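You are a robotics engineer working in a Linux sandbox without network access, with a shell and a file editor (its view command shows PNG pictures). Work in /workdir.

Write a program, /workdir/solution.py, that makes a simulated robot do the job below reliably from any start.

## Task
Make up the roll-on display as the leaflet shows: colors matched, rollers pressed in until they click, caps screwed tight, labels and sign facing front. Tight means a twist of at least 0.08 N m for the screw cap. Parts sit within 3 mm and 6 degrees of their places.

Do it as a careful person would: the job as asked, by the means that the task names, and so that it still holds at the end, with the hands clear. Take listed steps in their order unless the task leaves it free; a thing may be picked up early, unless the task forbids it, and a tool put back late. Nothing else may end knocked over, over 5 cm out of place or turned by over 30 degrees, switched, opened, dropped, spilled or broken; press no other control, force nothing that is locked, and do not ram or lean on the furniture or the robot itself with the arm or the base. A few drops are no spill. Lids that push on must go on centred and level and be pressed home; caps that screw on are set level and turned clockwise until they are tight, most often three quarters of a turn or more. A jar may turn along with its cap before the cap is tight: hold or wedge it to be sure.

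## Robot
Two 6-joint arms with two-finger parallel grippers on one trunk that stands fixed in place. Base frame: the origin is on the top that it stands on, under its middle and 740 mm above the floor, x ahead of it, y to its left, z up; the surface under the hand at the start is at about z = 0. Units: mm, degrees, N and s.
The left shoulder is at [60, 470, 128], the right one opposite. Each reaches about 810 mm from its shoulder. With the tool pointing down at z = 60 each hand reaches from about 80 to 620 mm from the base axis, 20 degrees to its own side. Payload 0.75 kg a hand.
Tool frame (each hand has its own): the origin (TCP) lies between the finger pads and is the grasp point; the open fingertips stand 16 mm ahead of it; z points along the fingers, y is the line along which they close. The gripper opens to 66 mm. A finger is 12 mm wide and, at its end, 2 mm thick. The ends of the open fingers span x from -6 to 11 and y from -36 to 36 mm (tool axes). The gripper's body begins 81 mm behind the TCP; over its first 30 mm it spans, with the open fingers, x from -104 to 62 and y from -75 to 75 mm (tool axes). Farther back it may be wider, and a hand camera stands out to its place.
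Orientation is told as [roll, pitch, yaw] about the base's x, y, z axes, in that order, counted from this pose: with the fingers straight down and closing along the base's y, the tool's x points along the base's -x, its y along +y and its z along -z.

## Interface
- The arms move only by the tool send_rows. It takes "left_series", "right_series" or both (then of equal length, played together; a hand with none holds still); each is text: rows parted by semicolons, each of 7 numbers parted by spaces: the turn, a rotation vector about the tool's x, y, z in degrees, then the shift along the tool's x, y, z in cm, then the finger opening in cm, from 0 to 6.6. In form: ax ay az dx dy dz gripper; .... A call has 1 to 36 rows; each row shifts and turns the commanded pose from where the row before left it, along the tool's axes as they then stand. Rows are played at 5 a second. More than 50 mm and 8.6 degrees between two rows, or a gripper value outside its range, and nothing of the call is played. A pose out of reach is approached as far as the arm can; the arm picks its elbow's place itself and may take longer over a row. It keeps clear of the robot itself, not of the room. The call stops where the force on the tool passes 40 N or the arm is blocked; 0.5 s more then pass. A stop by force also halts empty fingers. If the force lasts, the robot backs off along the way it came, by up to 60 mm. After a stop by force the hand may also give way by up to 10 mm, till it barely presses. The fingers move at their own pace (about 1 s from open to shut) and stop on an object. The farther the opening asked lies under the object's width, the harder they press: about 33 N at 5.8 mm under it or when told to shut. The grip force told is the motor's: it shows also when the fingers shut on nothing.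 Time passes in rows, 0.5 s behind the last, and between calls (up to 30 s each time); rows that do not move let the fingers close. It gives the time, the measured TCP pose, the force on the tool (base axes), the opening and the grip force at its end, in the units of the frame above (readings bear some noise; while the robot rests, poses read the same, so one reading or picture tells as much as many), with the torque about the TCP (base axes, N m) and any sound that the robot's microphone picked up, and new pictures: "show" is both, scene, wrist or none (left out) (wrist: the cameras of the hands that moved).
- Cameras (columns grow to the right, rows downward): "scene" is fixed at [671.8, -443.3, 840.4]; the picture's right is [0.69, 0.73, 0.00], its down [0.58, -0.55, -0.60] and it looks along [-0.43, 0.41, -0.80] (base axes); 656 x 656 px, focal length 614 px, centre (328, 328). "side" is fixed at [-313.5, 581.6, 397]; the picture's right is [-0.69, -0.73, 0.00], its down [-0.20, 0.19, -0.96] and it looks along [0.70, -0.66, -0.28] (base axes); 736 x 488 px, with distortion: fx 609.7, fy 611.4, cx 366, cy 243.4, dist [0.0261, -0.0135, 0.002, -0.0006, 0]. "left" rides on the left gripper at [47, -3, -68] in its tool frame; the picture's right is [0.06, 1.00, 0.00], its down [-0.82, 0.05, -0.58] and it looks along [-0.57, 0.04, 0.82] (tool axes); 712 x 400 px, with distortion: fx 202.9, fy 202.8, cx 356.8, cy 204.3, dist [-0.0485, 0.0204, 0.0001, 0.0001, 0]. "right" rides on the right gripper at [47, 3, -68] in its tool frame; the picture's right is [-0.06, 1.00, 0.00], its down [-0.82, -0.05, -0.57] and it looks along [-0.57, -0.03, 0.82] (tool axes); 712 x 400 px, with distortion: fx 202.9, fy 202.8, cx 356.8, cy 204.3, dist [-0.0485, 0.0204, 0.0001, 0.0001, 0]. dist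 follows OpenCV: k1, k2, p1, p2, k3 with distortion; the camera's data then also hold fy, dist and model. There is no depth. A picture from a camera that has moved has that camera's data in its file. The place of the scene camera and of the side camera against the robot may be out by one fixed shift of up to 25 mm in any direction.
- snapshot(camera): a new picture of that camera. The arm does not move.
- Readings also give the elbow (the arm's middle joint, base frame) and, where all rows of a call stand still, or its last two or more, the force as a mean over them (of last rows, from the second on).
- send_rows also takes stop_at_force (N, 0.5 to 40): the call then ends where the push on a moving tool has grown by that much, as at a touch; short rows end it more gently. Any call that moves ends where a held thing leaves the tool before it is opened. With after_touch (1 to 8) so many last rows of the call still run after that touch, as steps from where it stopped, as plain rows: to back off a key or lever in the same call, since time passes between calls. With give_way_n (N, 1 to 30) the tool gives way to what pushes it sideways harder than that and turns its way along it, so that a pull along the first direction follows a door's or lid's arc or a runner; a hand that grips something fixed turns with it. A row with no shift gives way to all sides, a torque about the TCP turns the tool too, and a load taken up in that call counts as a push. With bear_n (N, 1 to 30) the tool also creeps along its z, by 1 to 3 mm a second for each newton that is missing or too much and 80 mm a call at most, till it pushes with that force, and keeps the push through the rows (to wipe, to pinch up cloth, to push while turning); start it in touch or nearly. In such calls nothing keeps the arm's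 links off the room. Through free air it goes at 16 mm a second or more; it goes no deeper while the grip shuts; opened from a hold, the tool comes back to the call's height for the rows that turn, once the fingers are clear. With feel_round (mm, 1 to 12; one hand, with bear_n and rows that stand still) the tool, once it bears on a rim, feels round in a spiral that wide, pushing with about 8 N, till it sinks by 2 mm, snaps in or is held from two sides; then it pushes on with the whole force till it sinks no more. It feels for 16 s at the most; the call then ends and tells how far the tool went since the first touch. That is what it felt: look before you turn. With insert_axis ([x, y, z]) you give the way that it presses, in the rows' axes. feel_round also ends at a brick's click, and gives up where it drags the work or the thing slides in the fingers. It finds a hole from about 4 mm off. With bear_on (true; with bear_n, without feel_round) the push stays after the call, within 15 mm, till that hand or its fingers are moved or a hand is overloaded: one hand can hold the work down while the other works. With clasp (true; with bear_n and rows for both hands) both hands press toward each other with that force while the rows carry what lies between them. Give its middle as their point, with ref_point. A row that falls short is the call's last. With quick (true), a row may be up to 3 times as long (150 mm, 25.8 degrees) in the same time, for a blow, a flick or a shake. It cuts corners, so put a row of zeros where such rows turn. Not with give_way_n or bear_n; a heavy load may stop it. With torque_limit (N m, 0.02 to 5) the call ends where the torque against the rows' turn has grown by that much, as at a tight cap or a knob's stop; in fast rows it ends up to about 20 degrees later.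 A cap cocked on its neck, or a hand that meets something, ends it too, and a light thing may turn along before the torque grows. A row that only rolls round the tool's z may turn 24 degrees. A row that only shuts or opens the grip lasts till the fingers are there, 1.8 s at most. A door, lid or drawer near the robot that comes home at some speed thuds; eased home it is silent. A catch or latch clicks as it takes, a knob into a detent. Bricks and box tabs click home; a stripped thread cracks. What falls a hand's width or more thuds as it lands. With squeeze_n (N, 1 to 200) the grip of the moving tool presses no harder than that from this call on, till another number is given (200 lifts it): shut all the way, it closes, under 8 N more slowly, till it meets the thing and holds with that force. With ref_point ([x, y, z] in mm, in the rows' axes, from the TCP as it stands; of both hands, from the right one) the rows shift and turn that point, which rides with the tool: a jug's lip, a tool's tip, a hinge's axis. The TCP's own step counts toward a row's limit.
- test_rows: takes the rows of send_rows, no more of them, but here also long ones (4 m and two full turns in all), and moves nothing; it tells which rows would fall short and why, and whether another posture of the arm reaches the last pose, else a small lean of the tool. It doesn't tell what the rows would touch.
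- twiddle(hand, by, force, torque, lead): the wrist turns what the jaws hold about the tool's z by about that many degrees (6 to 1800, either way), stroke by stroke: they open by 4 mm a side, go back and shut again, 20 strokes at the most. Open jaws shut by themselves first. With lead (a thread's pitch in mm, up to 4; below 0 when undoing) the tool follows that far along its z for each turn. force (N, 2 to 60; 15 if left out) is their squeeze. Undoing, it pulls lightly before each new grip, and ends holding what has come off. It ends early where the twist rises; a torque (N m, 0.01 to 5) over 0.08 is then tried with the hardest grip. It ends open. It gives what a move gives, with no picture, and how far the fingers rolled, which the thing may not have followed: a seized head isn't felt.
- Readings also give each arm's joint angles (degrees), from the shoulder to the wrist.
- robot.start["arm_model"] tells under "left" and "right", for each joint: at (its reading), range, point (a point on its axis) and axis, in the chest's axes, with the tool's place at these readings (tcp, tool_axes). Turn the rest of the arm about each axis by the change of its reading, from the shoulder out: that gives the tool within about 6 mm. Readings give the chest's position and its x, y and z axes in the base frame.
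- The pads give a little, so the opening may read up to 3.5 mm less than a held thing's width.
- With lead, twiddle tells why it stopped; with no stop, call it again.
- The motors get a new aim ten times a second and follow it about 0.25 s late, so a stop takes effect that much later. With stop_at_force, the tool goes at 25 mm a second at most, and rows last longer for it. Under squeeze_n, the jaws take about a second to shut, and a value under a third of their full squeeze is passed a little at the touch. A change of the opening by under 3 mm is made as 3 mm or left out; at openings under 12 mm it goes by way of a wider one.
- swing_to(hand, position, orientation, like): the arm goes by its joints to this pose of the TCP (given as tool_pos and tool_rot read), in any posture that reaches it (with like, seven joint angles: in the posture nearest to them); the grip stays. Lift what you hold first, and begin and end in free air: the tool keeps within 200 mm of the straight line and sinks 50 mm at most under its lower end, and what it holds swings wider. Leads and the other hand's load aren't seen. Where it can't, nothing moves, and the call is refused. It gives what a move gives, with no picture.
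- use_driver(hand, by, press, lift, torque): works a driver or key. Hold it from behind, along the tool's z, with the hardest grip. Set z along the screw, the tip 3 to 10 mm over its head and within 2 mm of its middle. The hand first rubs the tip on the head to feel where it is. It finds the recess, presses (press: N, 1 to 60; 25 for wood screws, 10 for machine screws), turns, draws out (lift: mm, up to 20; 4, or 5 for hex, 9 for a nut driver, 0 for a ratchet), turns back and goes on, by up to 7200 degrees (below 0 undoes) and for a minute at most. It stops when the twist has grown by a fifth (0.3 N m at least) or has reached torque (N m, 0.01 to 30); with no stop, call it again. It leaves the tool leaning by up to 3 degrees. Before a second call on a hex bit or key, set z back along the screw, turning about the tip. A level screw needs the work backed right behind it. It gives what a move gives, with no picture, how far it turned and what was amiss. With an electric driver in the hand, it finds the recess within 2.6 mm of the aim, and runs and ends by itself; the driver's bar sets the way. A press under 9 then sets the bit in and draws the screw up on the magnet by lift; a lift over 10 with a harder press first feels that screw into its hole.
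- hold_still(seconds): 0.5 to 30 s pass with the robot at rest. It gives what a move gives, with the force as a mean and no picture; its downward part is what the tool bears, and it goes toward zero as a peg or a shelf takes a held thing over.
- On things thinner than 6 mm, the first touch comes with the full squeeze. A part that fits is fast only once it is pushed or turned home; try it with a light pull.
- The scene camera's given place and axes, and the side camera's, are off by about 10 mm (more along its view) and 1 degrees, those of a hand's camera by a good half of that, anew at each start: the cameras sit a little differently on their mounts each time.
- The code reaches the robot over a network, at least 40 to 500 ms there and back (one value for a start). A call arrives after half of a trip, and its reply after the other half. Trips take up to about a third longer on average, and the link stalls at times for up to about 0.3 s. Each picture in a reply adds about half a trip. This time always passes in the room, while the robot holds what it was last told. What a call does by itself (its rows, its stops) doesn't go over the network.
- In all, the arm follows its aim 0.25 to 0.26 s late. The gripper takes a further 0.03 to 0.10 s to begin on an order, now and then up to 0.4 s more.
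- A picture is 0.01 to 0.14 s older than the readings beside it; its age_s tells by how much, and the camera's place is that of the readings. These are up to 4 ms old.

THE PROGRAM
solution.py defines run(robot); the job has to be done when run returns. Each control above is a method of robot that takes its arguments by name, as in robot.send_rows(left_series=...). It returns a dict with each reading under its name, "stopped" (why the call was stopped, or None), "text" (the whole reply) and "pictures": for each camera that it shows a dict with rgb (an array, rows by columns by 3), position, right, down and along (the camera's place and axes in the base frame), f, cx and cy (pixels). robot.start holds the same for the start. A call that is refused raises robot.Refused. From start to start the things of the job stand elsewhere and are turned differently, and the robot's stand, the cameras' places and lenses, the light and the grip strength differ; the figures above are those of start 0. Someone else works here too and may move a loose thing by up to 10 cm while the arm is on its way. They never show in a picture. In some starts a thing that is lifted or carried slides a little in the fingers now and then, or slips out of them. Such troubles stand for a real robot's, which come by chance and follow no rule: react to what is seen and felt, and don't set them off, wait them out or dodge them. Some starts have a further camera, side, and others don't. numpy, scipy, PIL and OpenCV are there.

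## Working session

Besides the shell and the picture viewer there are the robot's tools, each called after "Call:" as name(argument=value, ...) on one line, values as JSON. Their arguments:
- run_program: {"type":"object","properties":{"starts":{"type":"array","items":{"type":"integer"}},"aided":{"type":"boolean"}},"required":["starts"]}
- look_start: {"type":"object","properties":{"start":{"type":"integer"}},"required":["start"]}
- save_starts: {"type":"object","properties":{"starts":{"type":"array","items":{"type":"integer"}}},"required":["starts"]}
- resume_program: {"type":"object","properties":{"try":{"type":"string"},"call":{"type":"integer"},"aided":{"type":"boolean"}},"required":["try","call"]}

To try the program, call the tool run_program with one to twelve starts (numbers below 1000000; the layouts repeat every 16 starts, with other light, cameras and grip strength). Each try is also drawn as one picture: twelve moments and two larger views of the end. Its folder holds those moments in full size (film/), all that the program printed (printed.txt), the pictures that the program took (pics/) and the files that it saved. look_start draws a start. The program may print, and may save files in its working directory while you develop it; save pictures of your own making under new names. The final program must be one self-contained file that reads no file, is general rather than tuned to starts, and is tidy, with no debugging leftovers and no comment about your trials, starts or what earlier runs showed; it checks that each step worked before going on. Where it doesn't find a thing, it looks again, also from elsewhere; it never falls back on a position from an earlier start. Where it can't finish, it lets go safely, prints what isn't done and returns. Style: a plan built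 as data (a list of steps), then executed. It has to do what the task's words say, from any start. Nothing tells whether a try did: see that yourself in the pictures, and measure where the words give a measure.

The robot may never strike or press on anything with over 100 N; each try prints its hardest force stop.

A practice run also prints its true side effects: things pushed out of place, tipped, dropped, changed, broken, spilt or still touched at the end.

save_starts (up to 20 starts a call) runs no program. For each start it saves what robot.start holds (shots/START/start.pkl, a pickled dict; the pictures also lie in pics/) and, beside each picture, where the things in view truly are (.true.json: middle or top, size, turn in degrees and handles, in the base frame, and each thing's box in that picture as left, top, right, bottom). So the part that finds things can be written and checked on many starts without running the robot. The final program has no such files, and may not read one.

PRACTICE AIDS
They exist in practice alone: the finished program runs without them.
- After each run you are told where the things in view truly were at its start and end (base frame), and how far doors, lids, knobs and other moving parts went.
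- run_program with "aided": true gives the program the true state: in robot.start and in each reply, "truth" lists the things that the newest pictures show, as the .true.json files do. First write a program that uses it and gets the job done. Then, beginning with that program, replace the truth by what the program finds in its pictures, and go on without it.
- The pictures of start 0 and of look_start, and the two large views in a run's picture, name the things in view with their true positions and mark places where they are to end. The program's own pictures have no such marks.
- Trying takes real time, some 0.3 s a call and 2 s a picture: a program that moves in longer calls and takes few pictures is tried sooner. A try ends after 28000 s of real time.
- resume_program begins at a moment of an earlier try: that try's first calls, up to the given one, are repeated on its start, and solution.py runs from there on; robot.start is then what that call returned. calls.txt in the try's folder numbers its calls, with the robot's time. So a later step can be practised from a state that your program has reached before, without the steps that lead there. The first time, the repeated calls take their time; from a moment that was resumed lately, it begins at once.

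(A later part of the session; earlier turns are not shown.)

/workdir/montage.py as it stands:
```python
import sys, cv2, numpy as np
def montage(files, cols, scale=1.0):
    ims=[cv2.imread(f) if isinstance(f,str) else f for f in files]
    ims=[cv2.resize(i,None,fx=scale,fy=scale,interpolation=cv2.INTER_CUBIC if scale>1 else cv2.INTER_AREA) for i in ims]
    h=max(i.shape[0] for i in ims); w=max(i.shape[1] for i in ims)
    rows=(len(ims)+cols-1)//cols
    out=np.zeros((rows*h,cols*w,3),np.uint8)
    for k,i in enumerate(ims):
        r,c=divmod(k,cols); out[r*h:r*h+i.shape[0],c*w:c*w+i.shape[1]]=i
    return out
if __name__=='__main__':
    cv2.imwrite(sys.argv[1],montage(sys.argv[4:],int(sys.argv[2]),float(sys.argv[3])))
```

View /workdir/v/m1.png

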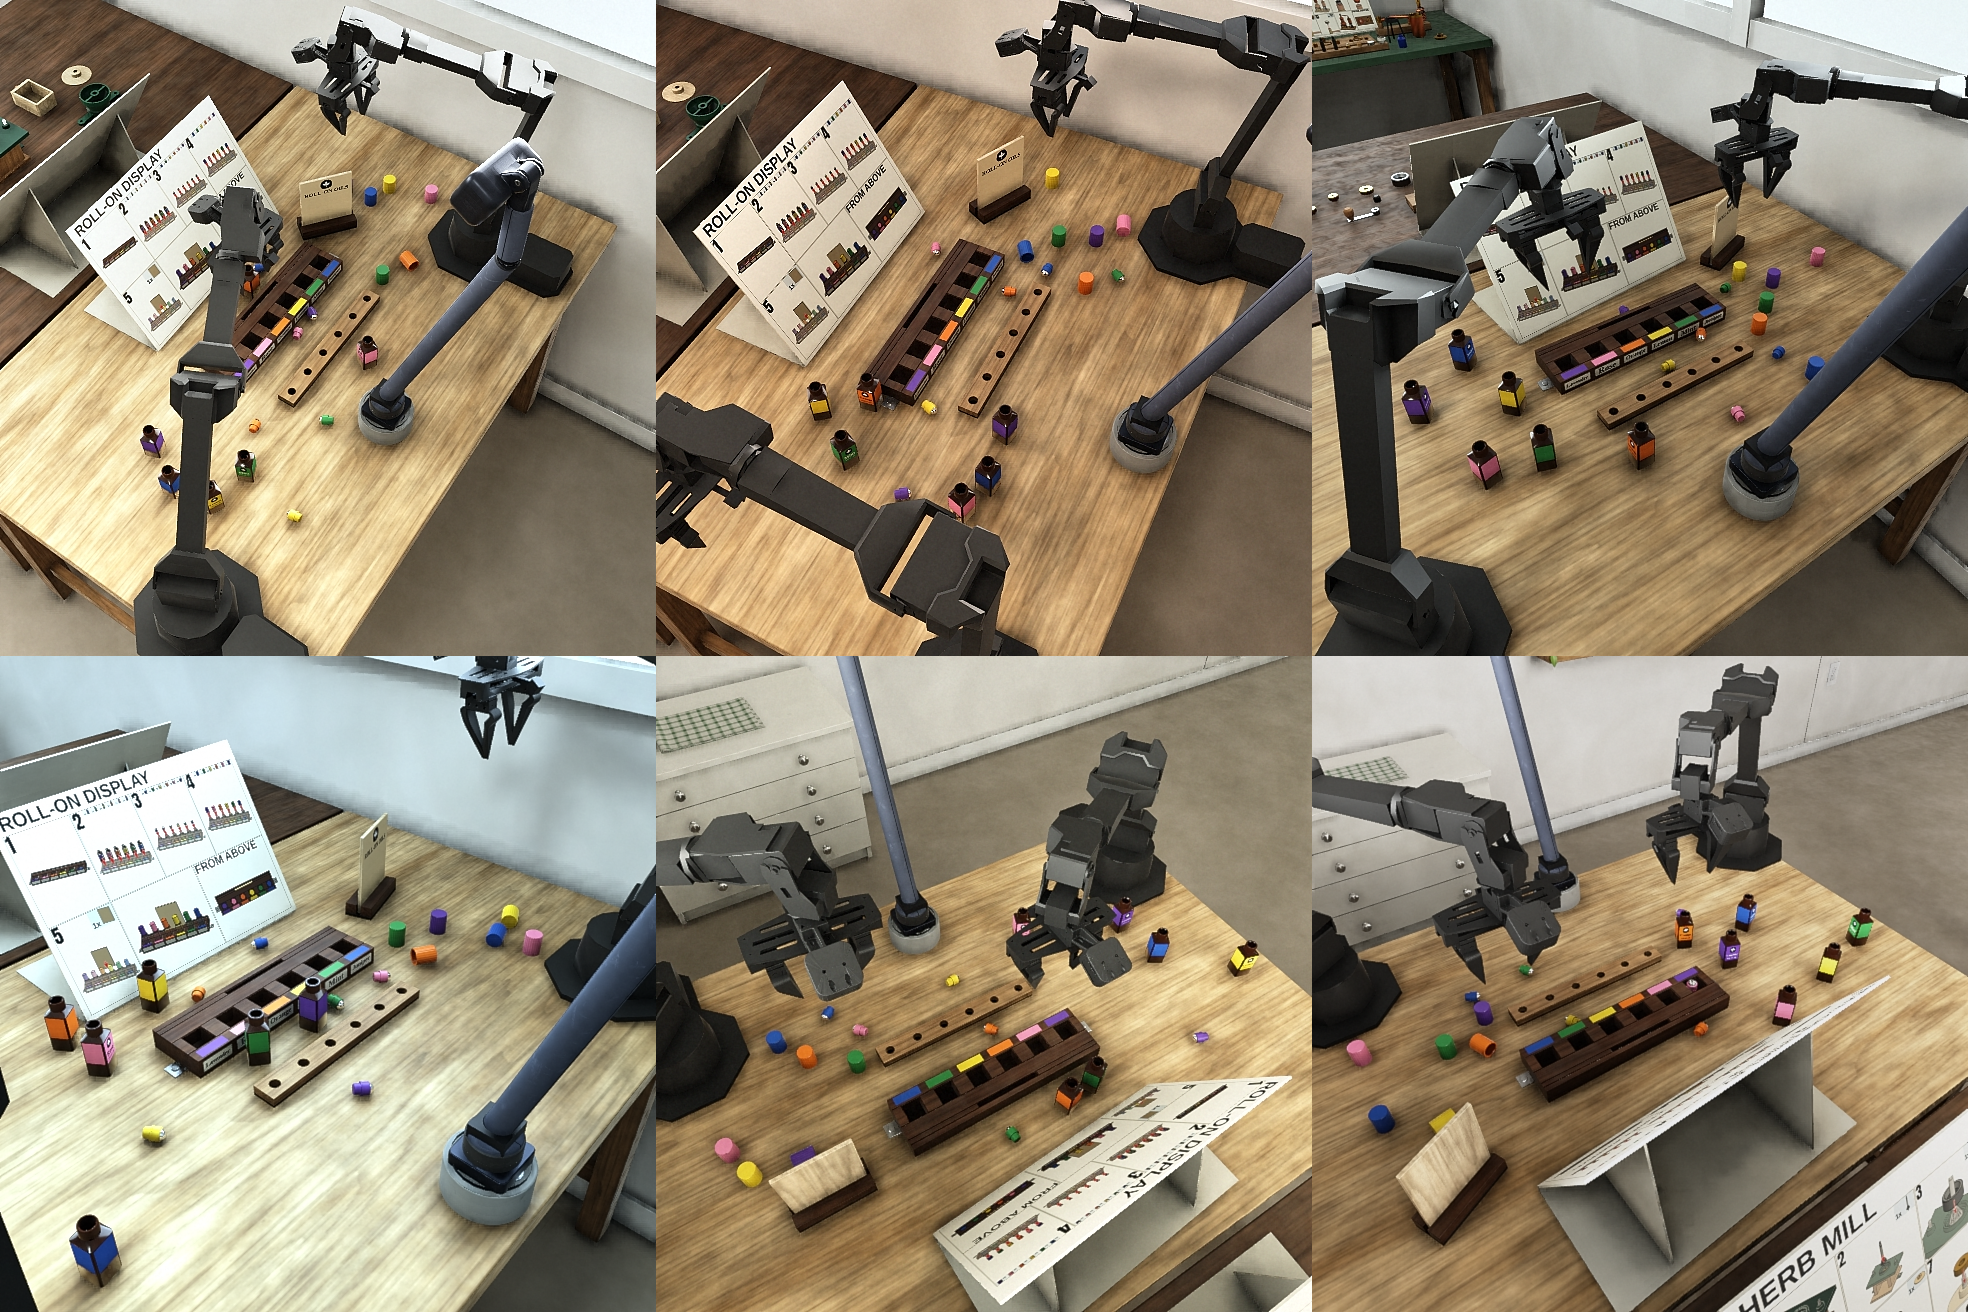

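View /workdir/v/m2.png

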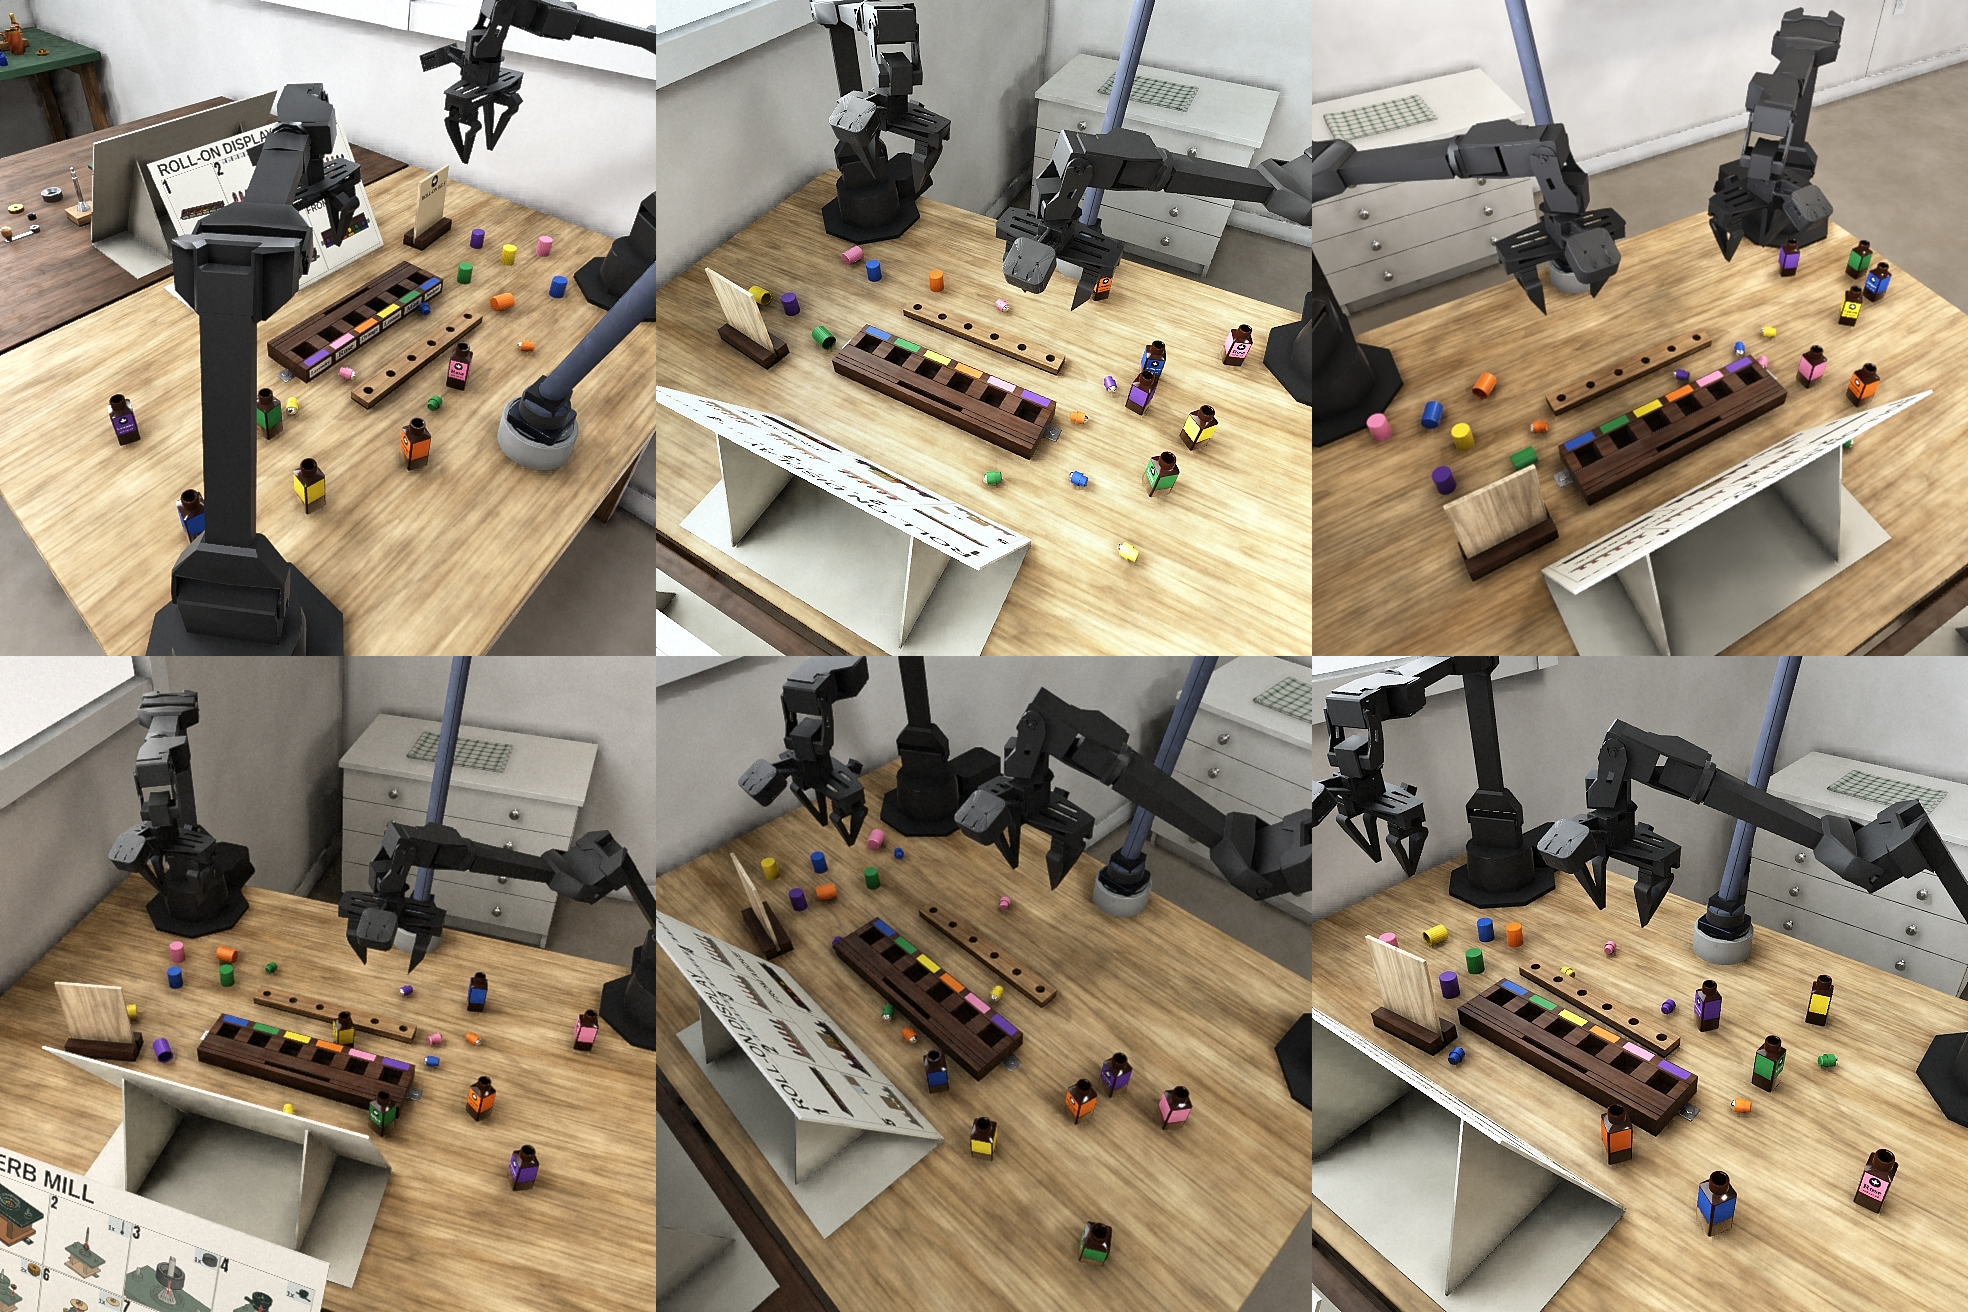

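```bash
cd /workdir; python3 - <<'E'
import json,pickle,glob
for s in range(16):
    th={}
    for c in ['scene','left','right','side']:
        j=json.load(open(f'shots/{s}/pics/000_{c}.true.json'))
        for t in j['things']:
            th[(t['name'],tuple(t['centre']))]=t
    print('==',s,len(th))
    for n in ['bottle','plug','cap','sign']:
        print('  ',n,' '.join(f"({t['centre'][0]:.0f},{t['centre'][1]:.0f},{t['centre'][2]:.0f}|{t['yaw']:.0f},{t['tilt']})" for k,t in th.items() if n in k[0]))
    print('  ',[t for k,t in th.items() if not any(n in k[0] for n in ['bottle','plug','cap','sign'])] or '')
E
```

```text
== 0 16
   bottle (389,362,38|-126,0) (455,13,38|-28,0) (214,190,38|60,0) (252,262,38|94,0) (318,281,38|-136,0) (498,329,38|65,0)
   plug (92,-247,9|52,94) (279,-177,9|-29,94) (388,196,9|-7,94) (463,144,9|-138,94) (457,-81,9|33,94)
   cap (344,-364,17|-128,0) (142,-363,17|-100,0) (249,-263,17|-86,0) (307,-447,17|-125,0)
   sign (431,-367,76|-83,0)
   
== 1 16
   bottle (146,16,38|-143,0) (161,-52,38|178,0) (513,311,38|-150,0) (289,254,38|-146,0) (353,264,38|153,0) (289,396,38|120,0)
   plug (423,195,9|-91,94) (428,-269,9|-7,94) (448,-167,9|113,94) (329,205,9|165,94) (295,150,9|-179,94)
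   cap (180,-251,17|-101,0) (173,-314,17|-107,0) (229,-283,14|91,90) (201,-418,17|-102,0)
   sign (521,-329,76|-101,0)
   
== 2 16
   bottle (283,273,38|107,0) (96,13,38|-15,0) (453,391,38|-5,0) (204,216,38|102,0) (220,340,38|48,0) (245,401,38|-84,0)
   plug (112,-96,9|-37,94) (383,-468,9|-34,94) (443,-32,9|-41,94) (425,212,9|154,94) (160,-56,9|105,94)
   cap (340,-379,17|-97,0) (220,-452,17|-99,0) (112,-241,17|-100,0) (271,-467,17|-67,0)
   sign (423,-364,76|-79,0)
   
== 3 16
   bottle (137,1,38|15,0) (483,165,38|-24,0) (428,215,38|-106,0) (493,96,38|-73,0) (139,137,38|-99,0) (95,229,38|-100,0)
   plug (162,-76,9|-64,94) (562,-331,9|1,94) (495,-3,9|-46,94) (331,-138,9|4,94) (427,136,9|58,94)
   cap (327,-303,17|-91,0) (209,-483,14|71,90) (206,-246,14|46,90) (386,-508,17|-58,0)
   sign (451,-341,76|-94,0)
   
== 4 16
   bottle (314,280,38|109,0) (98,-91,38|149,0) (388,-105,38|3,0) (161,305,38|-116,0) (146,226,38|-155,0) (237,321,38|92,0)
   plug (248,-122,9|84,94) (246,-69,9|-135,94) (191,143,9|-140,94) (30,248,9|7,94) (90,62,9|26,94)
   cap (381,-447,17|-109,0) (213,-526,17|-116,0) (157,-342,14|155,90) (304,-502,17|-124,0)
   sign (359,-338,76|-129,0)
   
== 5 16
   bottle (204,78,38|-11,0) (203,228,38|74,0) (428,121,38|-172,0) (492,171,38|-51,0) (408,229,38|-115,0) (188,171,38|-7,0)
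   plug (296,245,9|155,94) (495,-227,9|-176,94) (326,-193,9|-47,94) (334,91,9|164,94) (159,-316,9|152,94)
   cap (232,-387,17|-84,0) (196,-439,14|-72,90) (205,-267,17|-72,0) (373,-499,17|-84,0)
   sign (442,-399,76|-115,0)
   
== 6 16
   bottle (396,352,38|-33,0) (229,309,38|103,0) (134,109,38|178,0) (330,222,38|132,0) (209,228,38|71,0) (470,251,38|-48,0)
   plug (430,-53,9|-117,94) (118,-64,9|-82,94) (296,-132,9|-138,94) (265,-37,9|-26,94) (382,-265,9|-75,94)
   cap (345,-359,17|-57,0) (349,-493,17|-64,0) (254,-235,17|-62,0) (402,-317,17|-123,0)
   sign (488,-346,76|-67,0)
   
== 7 16
   bottle (330,-80,38|103,0) (471,169,38|-56,0) (549,172,38|124,0) (528,40,38|18,0) (337,19,38|53,0) (227,341,38|102,0)
   plug (192,-22,9|167,94) (323,-226,9|167,94) (496,-14,9|-57,94) (325,198,9|-145,94) (333,-132,9|-178,94)
   cap (345,-401,17|-76,0) (197,-450,17|-73,0) (308,-310,14|59,90) (268,-501,14|-64,90)
   sign (487,-402,76|-73,0)
   
== 8 16
   bottle (189,368,38|88,0) (111,180,38|68,0) (455,45,38|-162,0) (394,495,38|75,0) (445,102,38|-149,0) (287,376,38|-120,0)
   plug (473,318,9|-48,94) (157,-188,9|-76,94) (272,11,9|-78,94) (143,8,9|94,94) (455,-59,9|-175,94)
   cap (330,-351,14|-93,90) (260,-447,17|-111,0) (167,-286,17|-64,0) (313,-429,17|-59,0)
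   sign (400,-336,76|-90,0)
   
== 9 16
   bottle (368,170,38|71,0) (531,152,38|-140,0) (275,135,38|63,0) (498,296,38|-148,0) (460,424,38|-20,0) (301,271,38|112,0)
   plug (202,185,9|148,94) (396,62,22|177,0) (476,21,9|47,94) (340,-150,9|-87,94) (183,-159,9|32,94)
   cap (247,-269,17|-85,0) (218,-466,17|-103,0) (309,-297,14|23,90) (414,-398,14|101,90)
   sign (524,-414,76|-65,0)
   
== 10 16
   bottle (416,400,38|-110,0) (148,-22,38|-158,0) (100,146,38|156,0) (151,291,38|79,0) (282,250,38|93,0) (215,420,38|75,0)
   plug (459,185,9|-29,94) (277,90,9|140,94) (114,-167,9|-36,94) (286,201,9|135,94) (141,43,9|-81,94)
   cap (366,-396,17|-118,0) (250,-467,17|-89,0) (207,-242,14|-111,90) (285,-386,17|-81,0)
   sign (464,-355,76|-84,0)
   
== 11 16
   bottle (289,206,38|-11,0) (120,318,38|109,0) (72,64,38|137,0) (313,298,38|-41,0) (413,268,38|39,0) (221,204,38|108,0)
   plug (277,156,9|103,94) (193,-78,9|133,94) (360,134,9|105,94) (524,261,9|-99,94) (513,62,9|-57,94)
   cap (379,-416,17|-82,0) (208,-406,14|167,90) (198,-217,17|-80,0) (385,-484,14|86,90)
   sign (476,-413,76|-97,0)
   
== 12 16
   bottle (204,365,38|-112,0) (441,210,38|-92,0) (511,253,38|-8,0) (368,368,38|45,0) (279,479,38|-180,0) (345,458,38|-2,0)
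   plug (328,33,9|158,94) (378,163,9|-130,94) (304,-213,9|-177,94) (323,221,9|-136,94) (565,170,9|45,94)
   cap (325,-366,17|-83,0) (185,-423,17|-65,0) (186,-256,14|-47,90) (268,-319,17|-74,0)
   sign (453,-320,76|-91,0)
   
== 13 16
   bottle (506,293,38|30,0) (190,347,38|12,0) (401,211,38|51,0) (340,-37,38|35,0) (482,76,38|64,0) (158,154,38|-167,0)
   plug (170,24,9|21,94) (273,109,9|-163,94) (251,171,9|66,94) (514,-67,9|19,94) (195,-236,9|165,94)
   cap (467,-318,14|45,90) (227,-424,17|-77,0) (195,-332,14|-92,90) (409,-424,14|-55,90)
   sign (489,-419,76|-76,0)
   
== 14 16
   bottle (326,238,38|74,0) (311,326,38|-36,0) (392,230,38|75,0) (524,177,38|34,0) (524,362,38|32,0) (501,57,38|-33,0)
   plug (441,-273,9|-74,94) (165,-137,9|148,94) (479,-32,9|89,94) (329,4,9|19,94) (476,-90,9|-43,94)
   cap (433,-407,17|-88,0) (220,-450,14|-145,90) (382,-391,14|153,90) (422,-520,17|-118,0)
   sign (514,-385,76|-101,0)
   
== 15 16
   bottle (190,84,38|55,0) (336,390,38|93,0) (456,123,38|-35,0) (78,210,38|18,0) (243,211,38|178,0) (466,264,38|-118,0)
   plug (196,22,9|124,94) (124,-147,9|-97,94) (308,208,9|-4,94) (225,-158,9|-158,94) (161,264,9|137,94)
   cap (366,-273,17|-63,0) (353,-437,17|-128,0) (203,-295,17|-105,0) (283,-405,14|-7,90)
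   sign (458,-245,76|-86,0)
   
```

Call:
look_start(start=9)

```text
time: 0.0
left_tool_pos: [340.1, 99.8, 218.8]
left_tool_rot: [0.6, 0.5, -0.1]
left_force: [0.3, 0.6, 0.8]
left_ft_torque: [0.02, 0.01, -0.01]
left_opening: 66.0
left_finger_force: 0.0
left_joint angles: [52.9, 22.4, 0.0, 60.8, 0.0, 97.7, 52.8]
left_elbow: [161.8, 335.1, 383.0]
right_tool_pos: [379.7, -246.9, 219.9]
right_tool_rot: [-0.4, 0.7, 0.0]
right_force: [0.5, 0.4, 0.7]
right_ft_torque: [0.0, -0.02, -0.02]
right_opening: 66.0
right_finger_force: 0.1
right_joint angles: [34.8, 6.4, 0.0, 83.6, 0.2, 90.8, 34.7]
right_elbow: [135.9, -417.0, 420.0]
chest position: [-0.0, -0.1, 128.0]
chest axes: [[1.0, 0.0, 0.0], [0.0, 1.0, 0.0], [0.0, 0.0, 1.0]]
pictures: runs/002_start9/pics/000_scene.png, runs/002_start9/pics/000_right.png, runs/002_start9/pics/000_left.png, runs/002_start9/pics/000_side.png
```

View /workdir/runs/002_start9/pics/000_left.png

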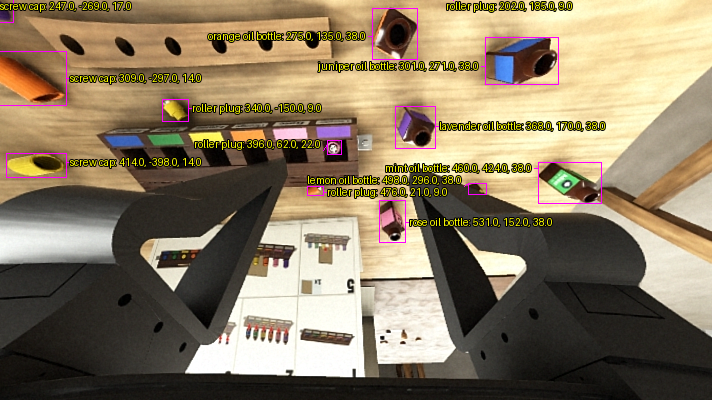

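```bash
cd /workdir; ls -R runs; python3 montage.py v/m1.png 2 1.35 shots/{3,5,7,9}/pics/000_side.png; python3 - <<'E'
import cv2
a=cv2.imread('shots/7/pics/000_scene.png')[70:400,0:330]
cv2.imwrite('v/m2.png',cv2.resize(a,None,fx=4,fy=4,interpolation=cv2.INTER_CUBIC))
E
```

```text
runs:
002_start9

runs/002_start9:
pics

runs/002_start9/pics:
000_left.json
000_left.png
000_right.json
000_right.png
000_scene.json
000_scene.png
000_side.json
000_side.png
```

View /workdir/v/m1.png

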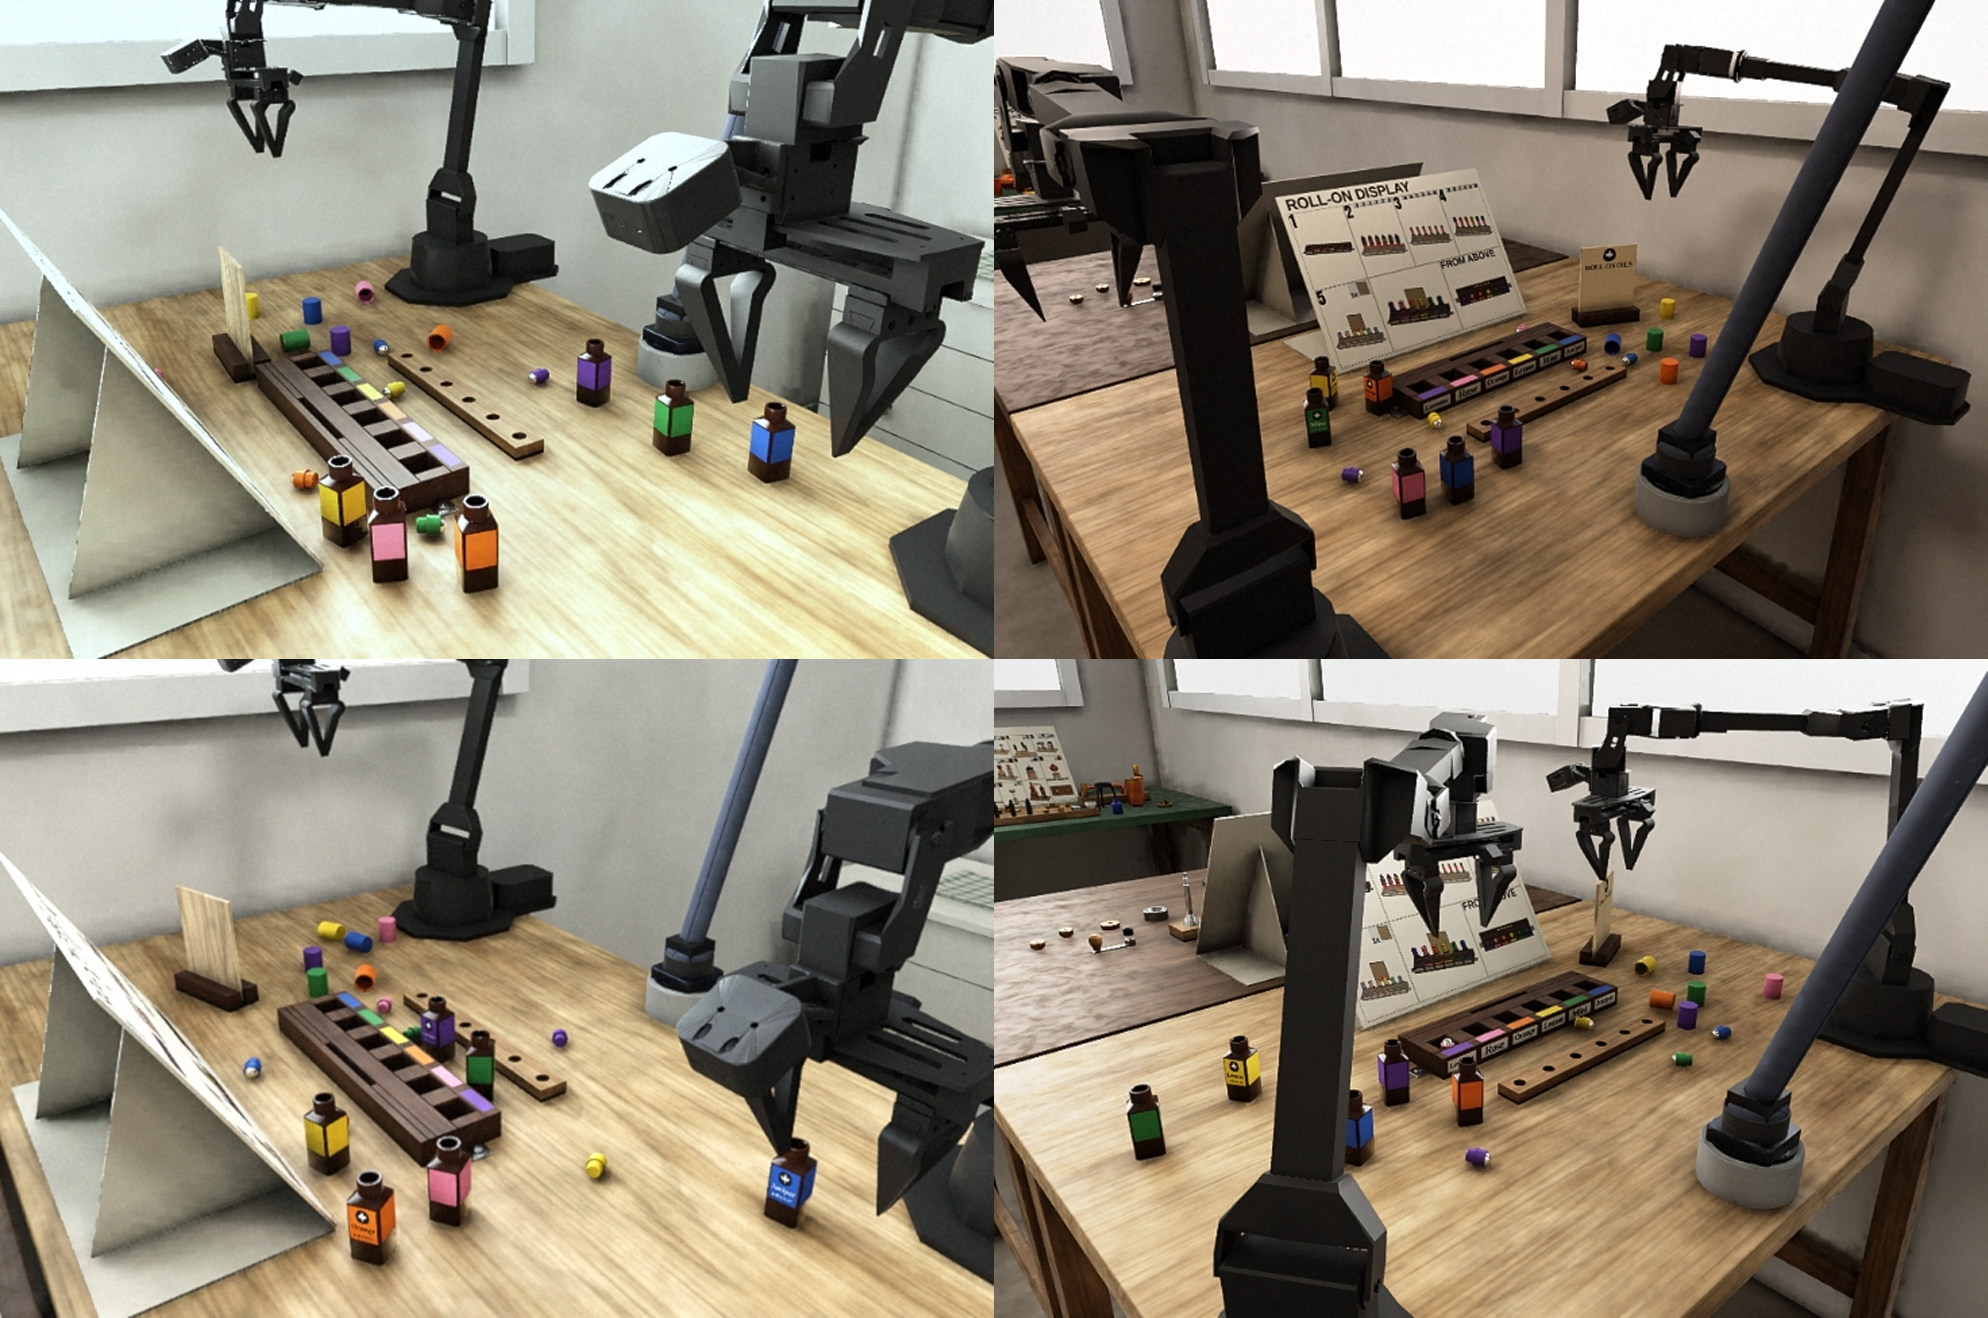

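View /workdir/v/m2.png

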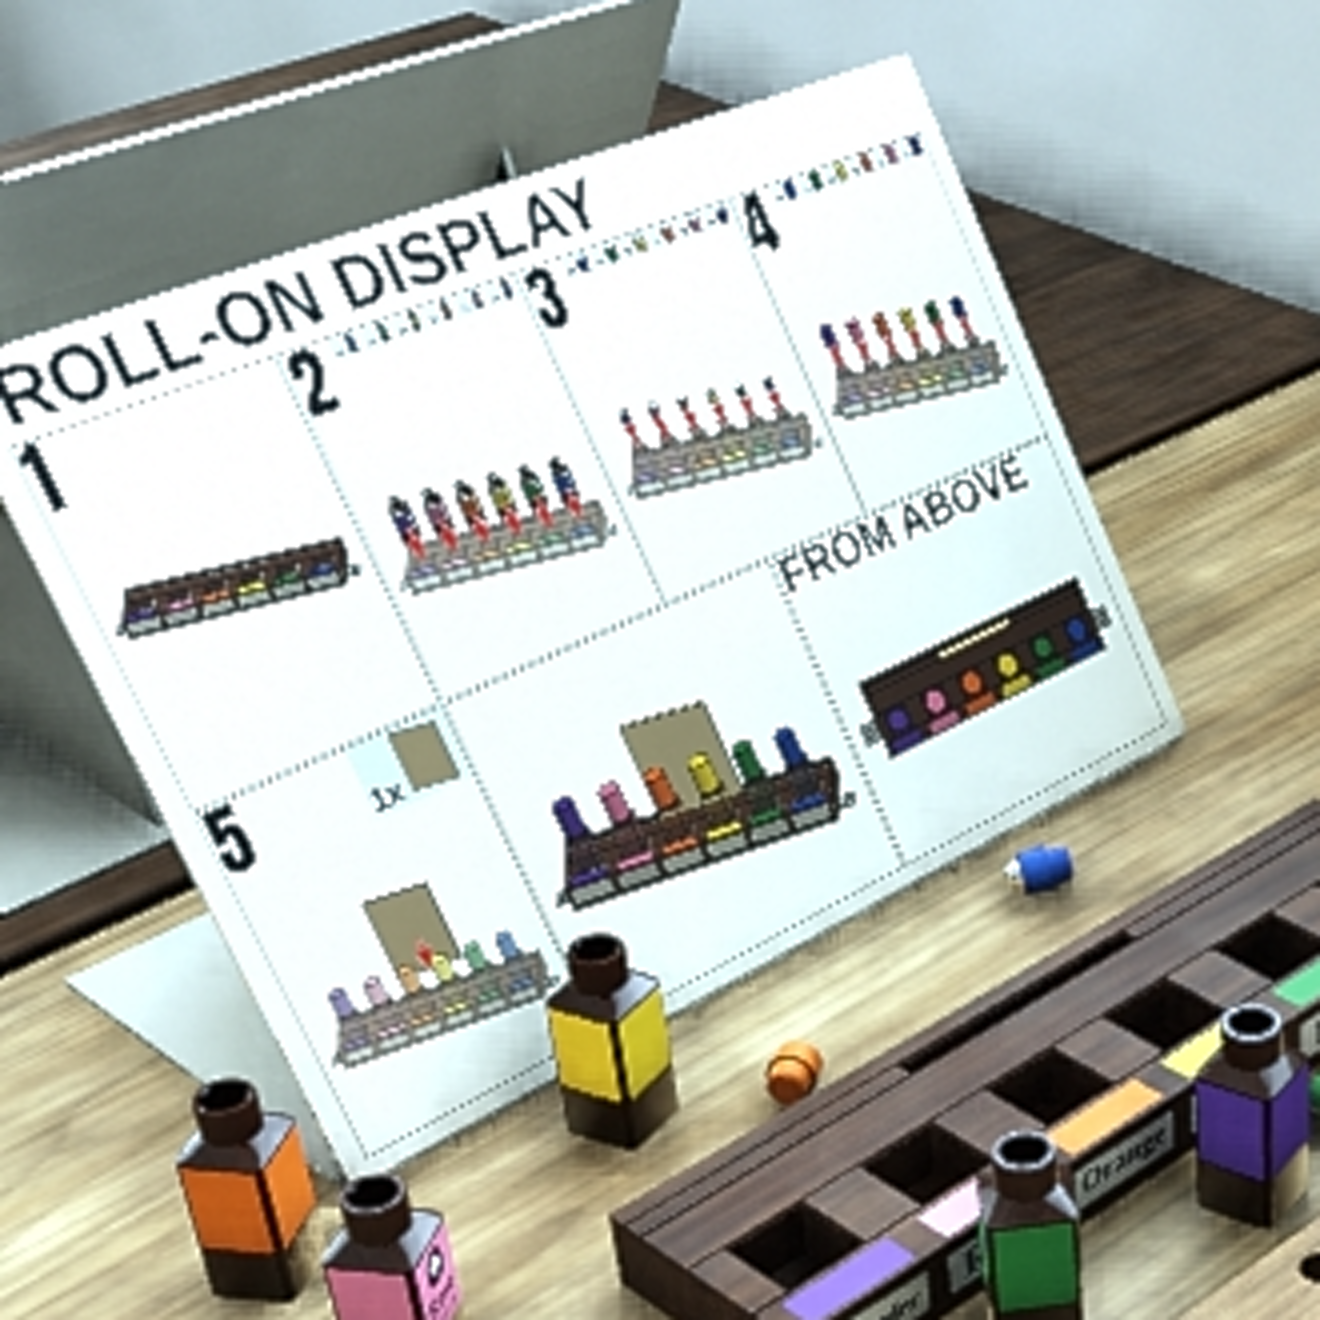

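Call:
save_starts(starts=[16,17,18,19,20,21,22,23,24,25,26,27,28,29,30,31,41,57,1000,54321])

```text
shots/16: start.pkl, pics/000_scene.true.json, pics/000_right.true.json, pics/000_left.true.json, pics/000_side.true.json
shots/17: start.pkl, pics/000_scene.true.json, pics/000_right.true.json, pics/000_left.true.json, pics/000_side.true.json
shots/18: start.pkl, pics/000_scene.true.json, pics/000_right.true.json, pics/000_left.true.json, pics/000_side.true.json
shots/19: start.pkl, pics/000_scene.true.json, pics/000_right.true.json, pics/000_left.true.json, pics/000_side.true.json
shots/20: start.pkl, pics/000_scene.true.json, pics/000_right.true.json, pics/000_left.true.json, pics/000_side.true.json
shots/21: start.pkl, pics/000_scene.true.json, pics/000_right.true.json, pics/000_left.true.json, pics/000_side.true.json
shots/22: start.pkl, pics/000_scene.true.json, pics/000_right.true.json, pics/000_left.true.json, pics/000_side.true.json
shots/23: start.pkl, pics/000_scene.true.json, pics/000_right.true.json, pics/000_left.true.json, pics/000_side.true.json
shots/24: start.pkl, pics/000_scene.true.json, pics/000_right.true.json, pics/000_left.true.json, pics/000_side.true.json
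shots/25: start.pkl, pics/000_scene.true.json, pics/000_right.true.json, pics/000_left.true.json, pics/000_side.true.json
shots/26: start.pkl, pics/000_scene.true.json, pics/000_right.true.json, pics/000_left.true.json, pics/000_side.true.json
shots/27: start.pkl, pics/000_scene.true.json, pics/000_right.true.json, pics/000_left.true.json, pics/000_side.true.json
shots/28: start.pkl, pics/000_scene.true.json, pics/000_right.true.json, pics/000_left.true.json, pics/000_side.true.json
shots/29: start.pkl, pics/000_scene.true.json, pics/000_right.true.json, pics/000_left.true.json, pics/000_side.true.json
shots/30: start.pkl, pics/000_scene.true.json, pics/000_right.true.json, pics/000_left.true.json, pics/000_side.true.json
shots/31: start.pkl, pics/000_scene.true.json, pics/000_right.true.json, pics/000_left.true.json, pics/000_side.true.json
shots/41: start.pkl, pics/000_scene.true.json, pics/000_right.true.json, pics/000_left.true.json, pics/000_side.true.json
shots/57: start.pkl, pics/000_scene.true.json, pics/000_right.true.json, pics/000_left.true.json, pics/000_side.true.json
shots/1000: start.pkl, pics/000_scene.true.json, pics/000_right.true.json, pics/000_left.true.json, pics/000_side.true.json
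shots/54321: start.pkl, pics/000_scene.true.json, pics/000_right.true.json, pics/000_left.true.json, pics/000_side.true.json
```

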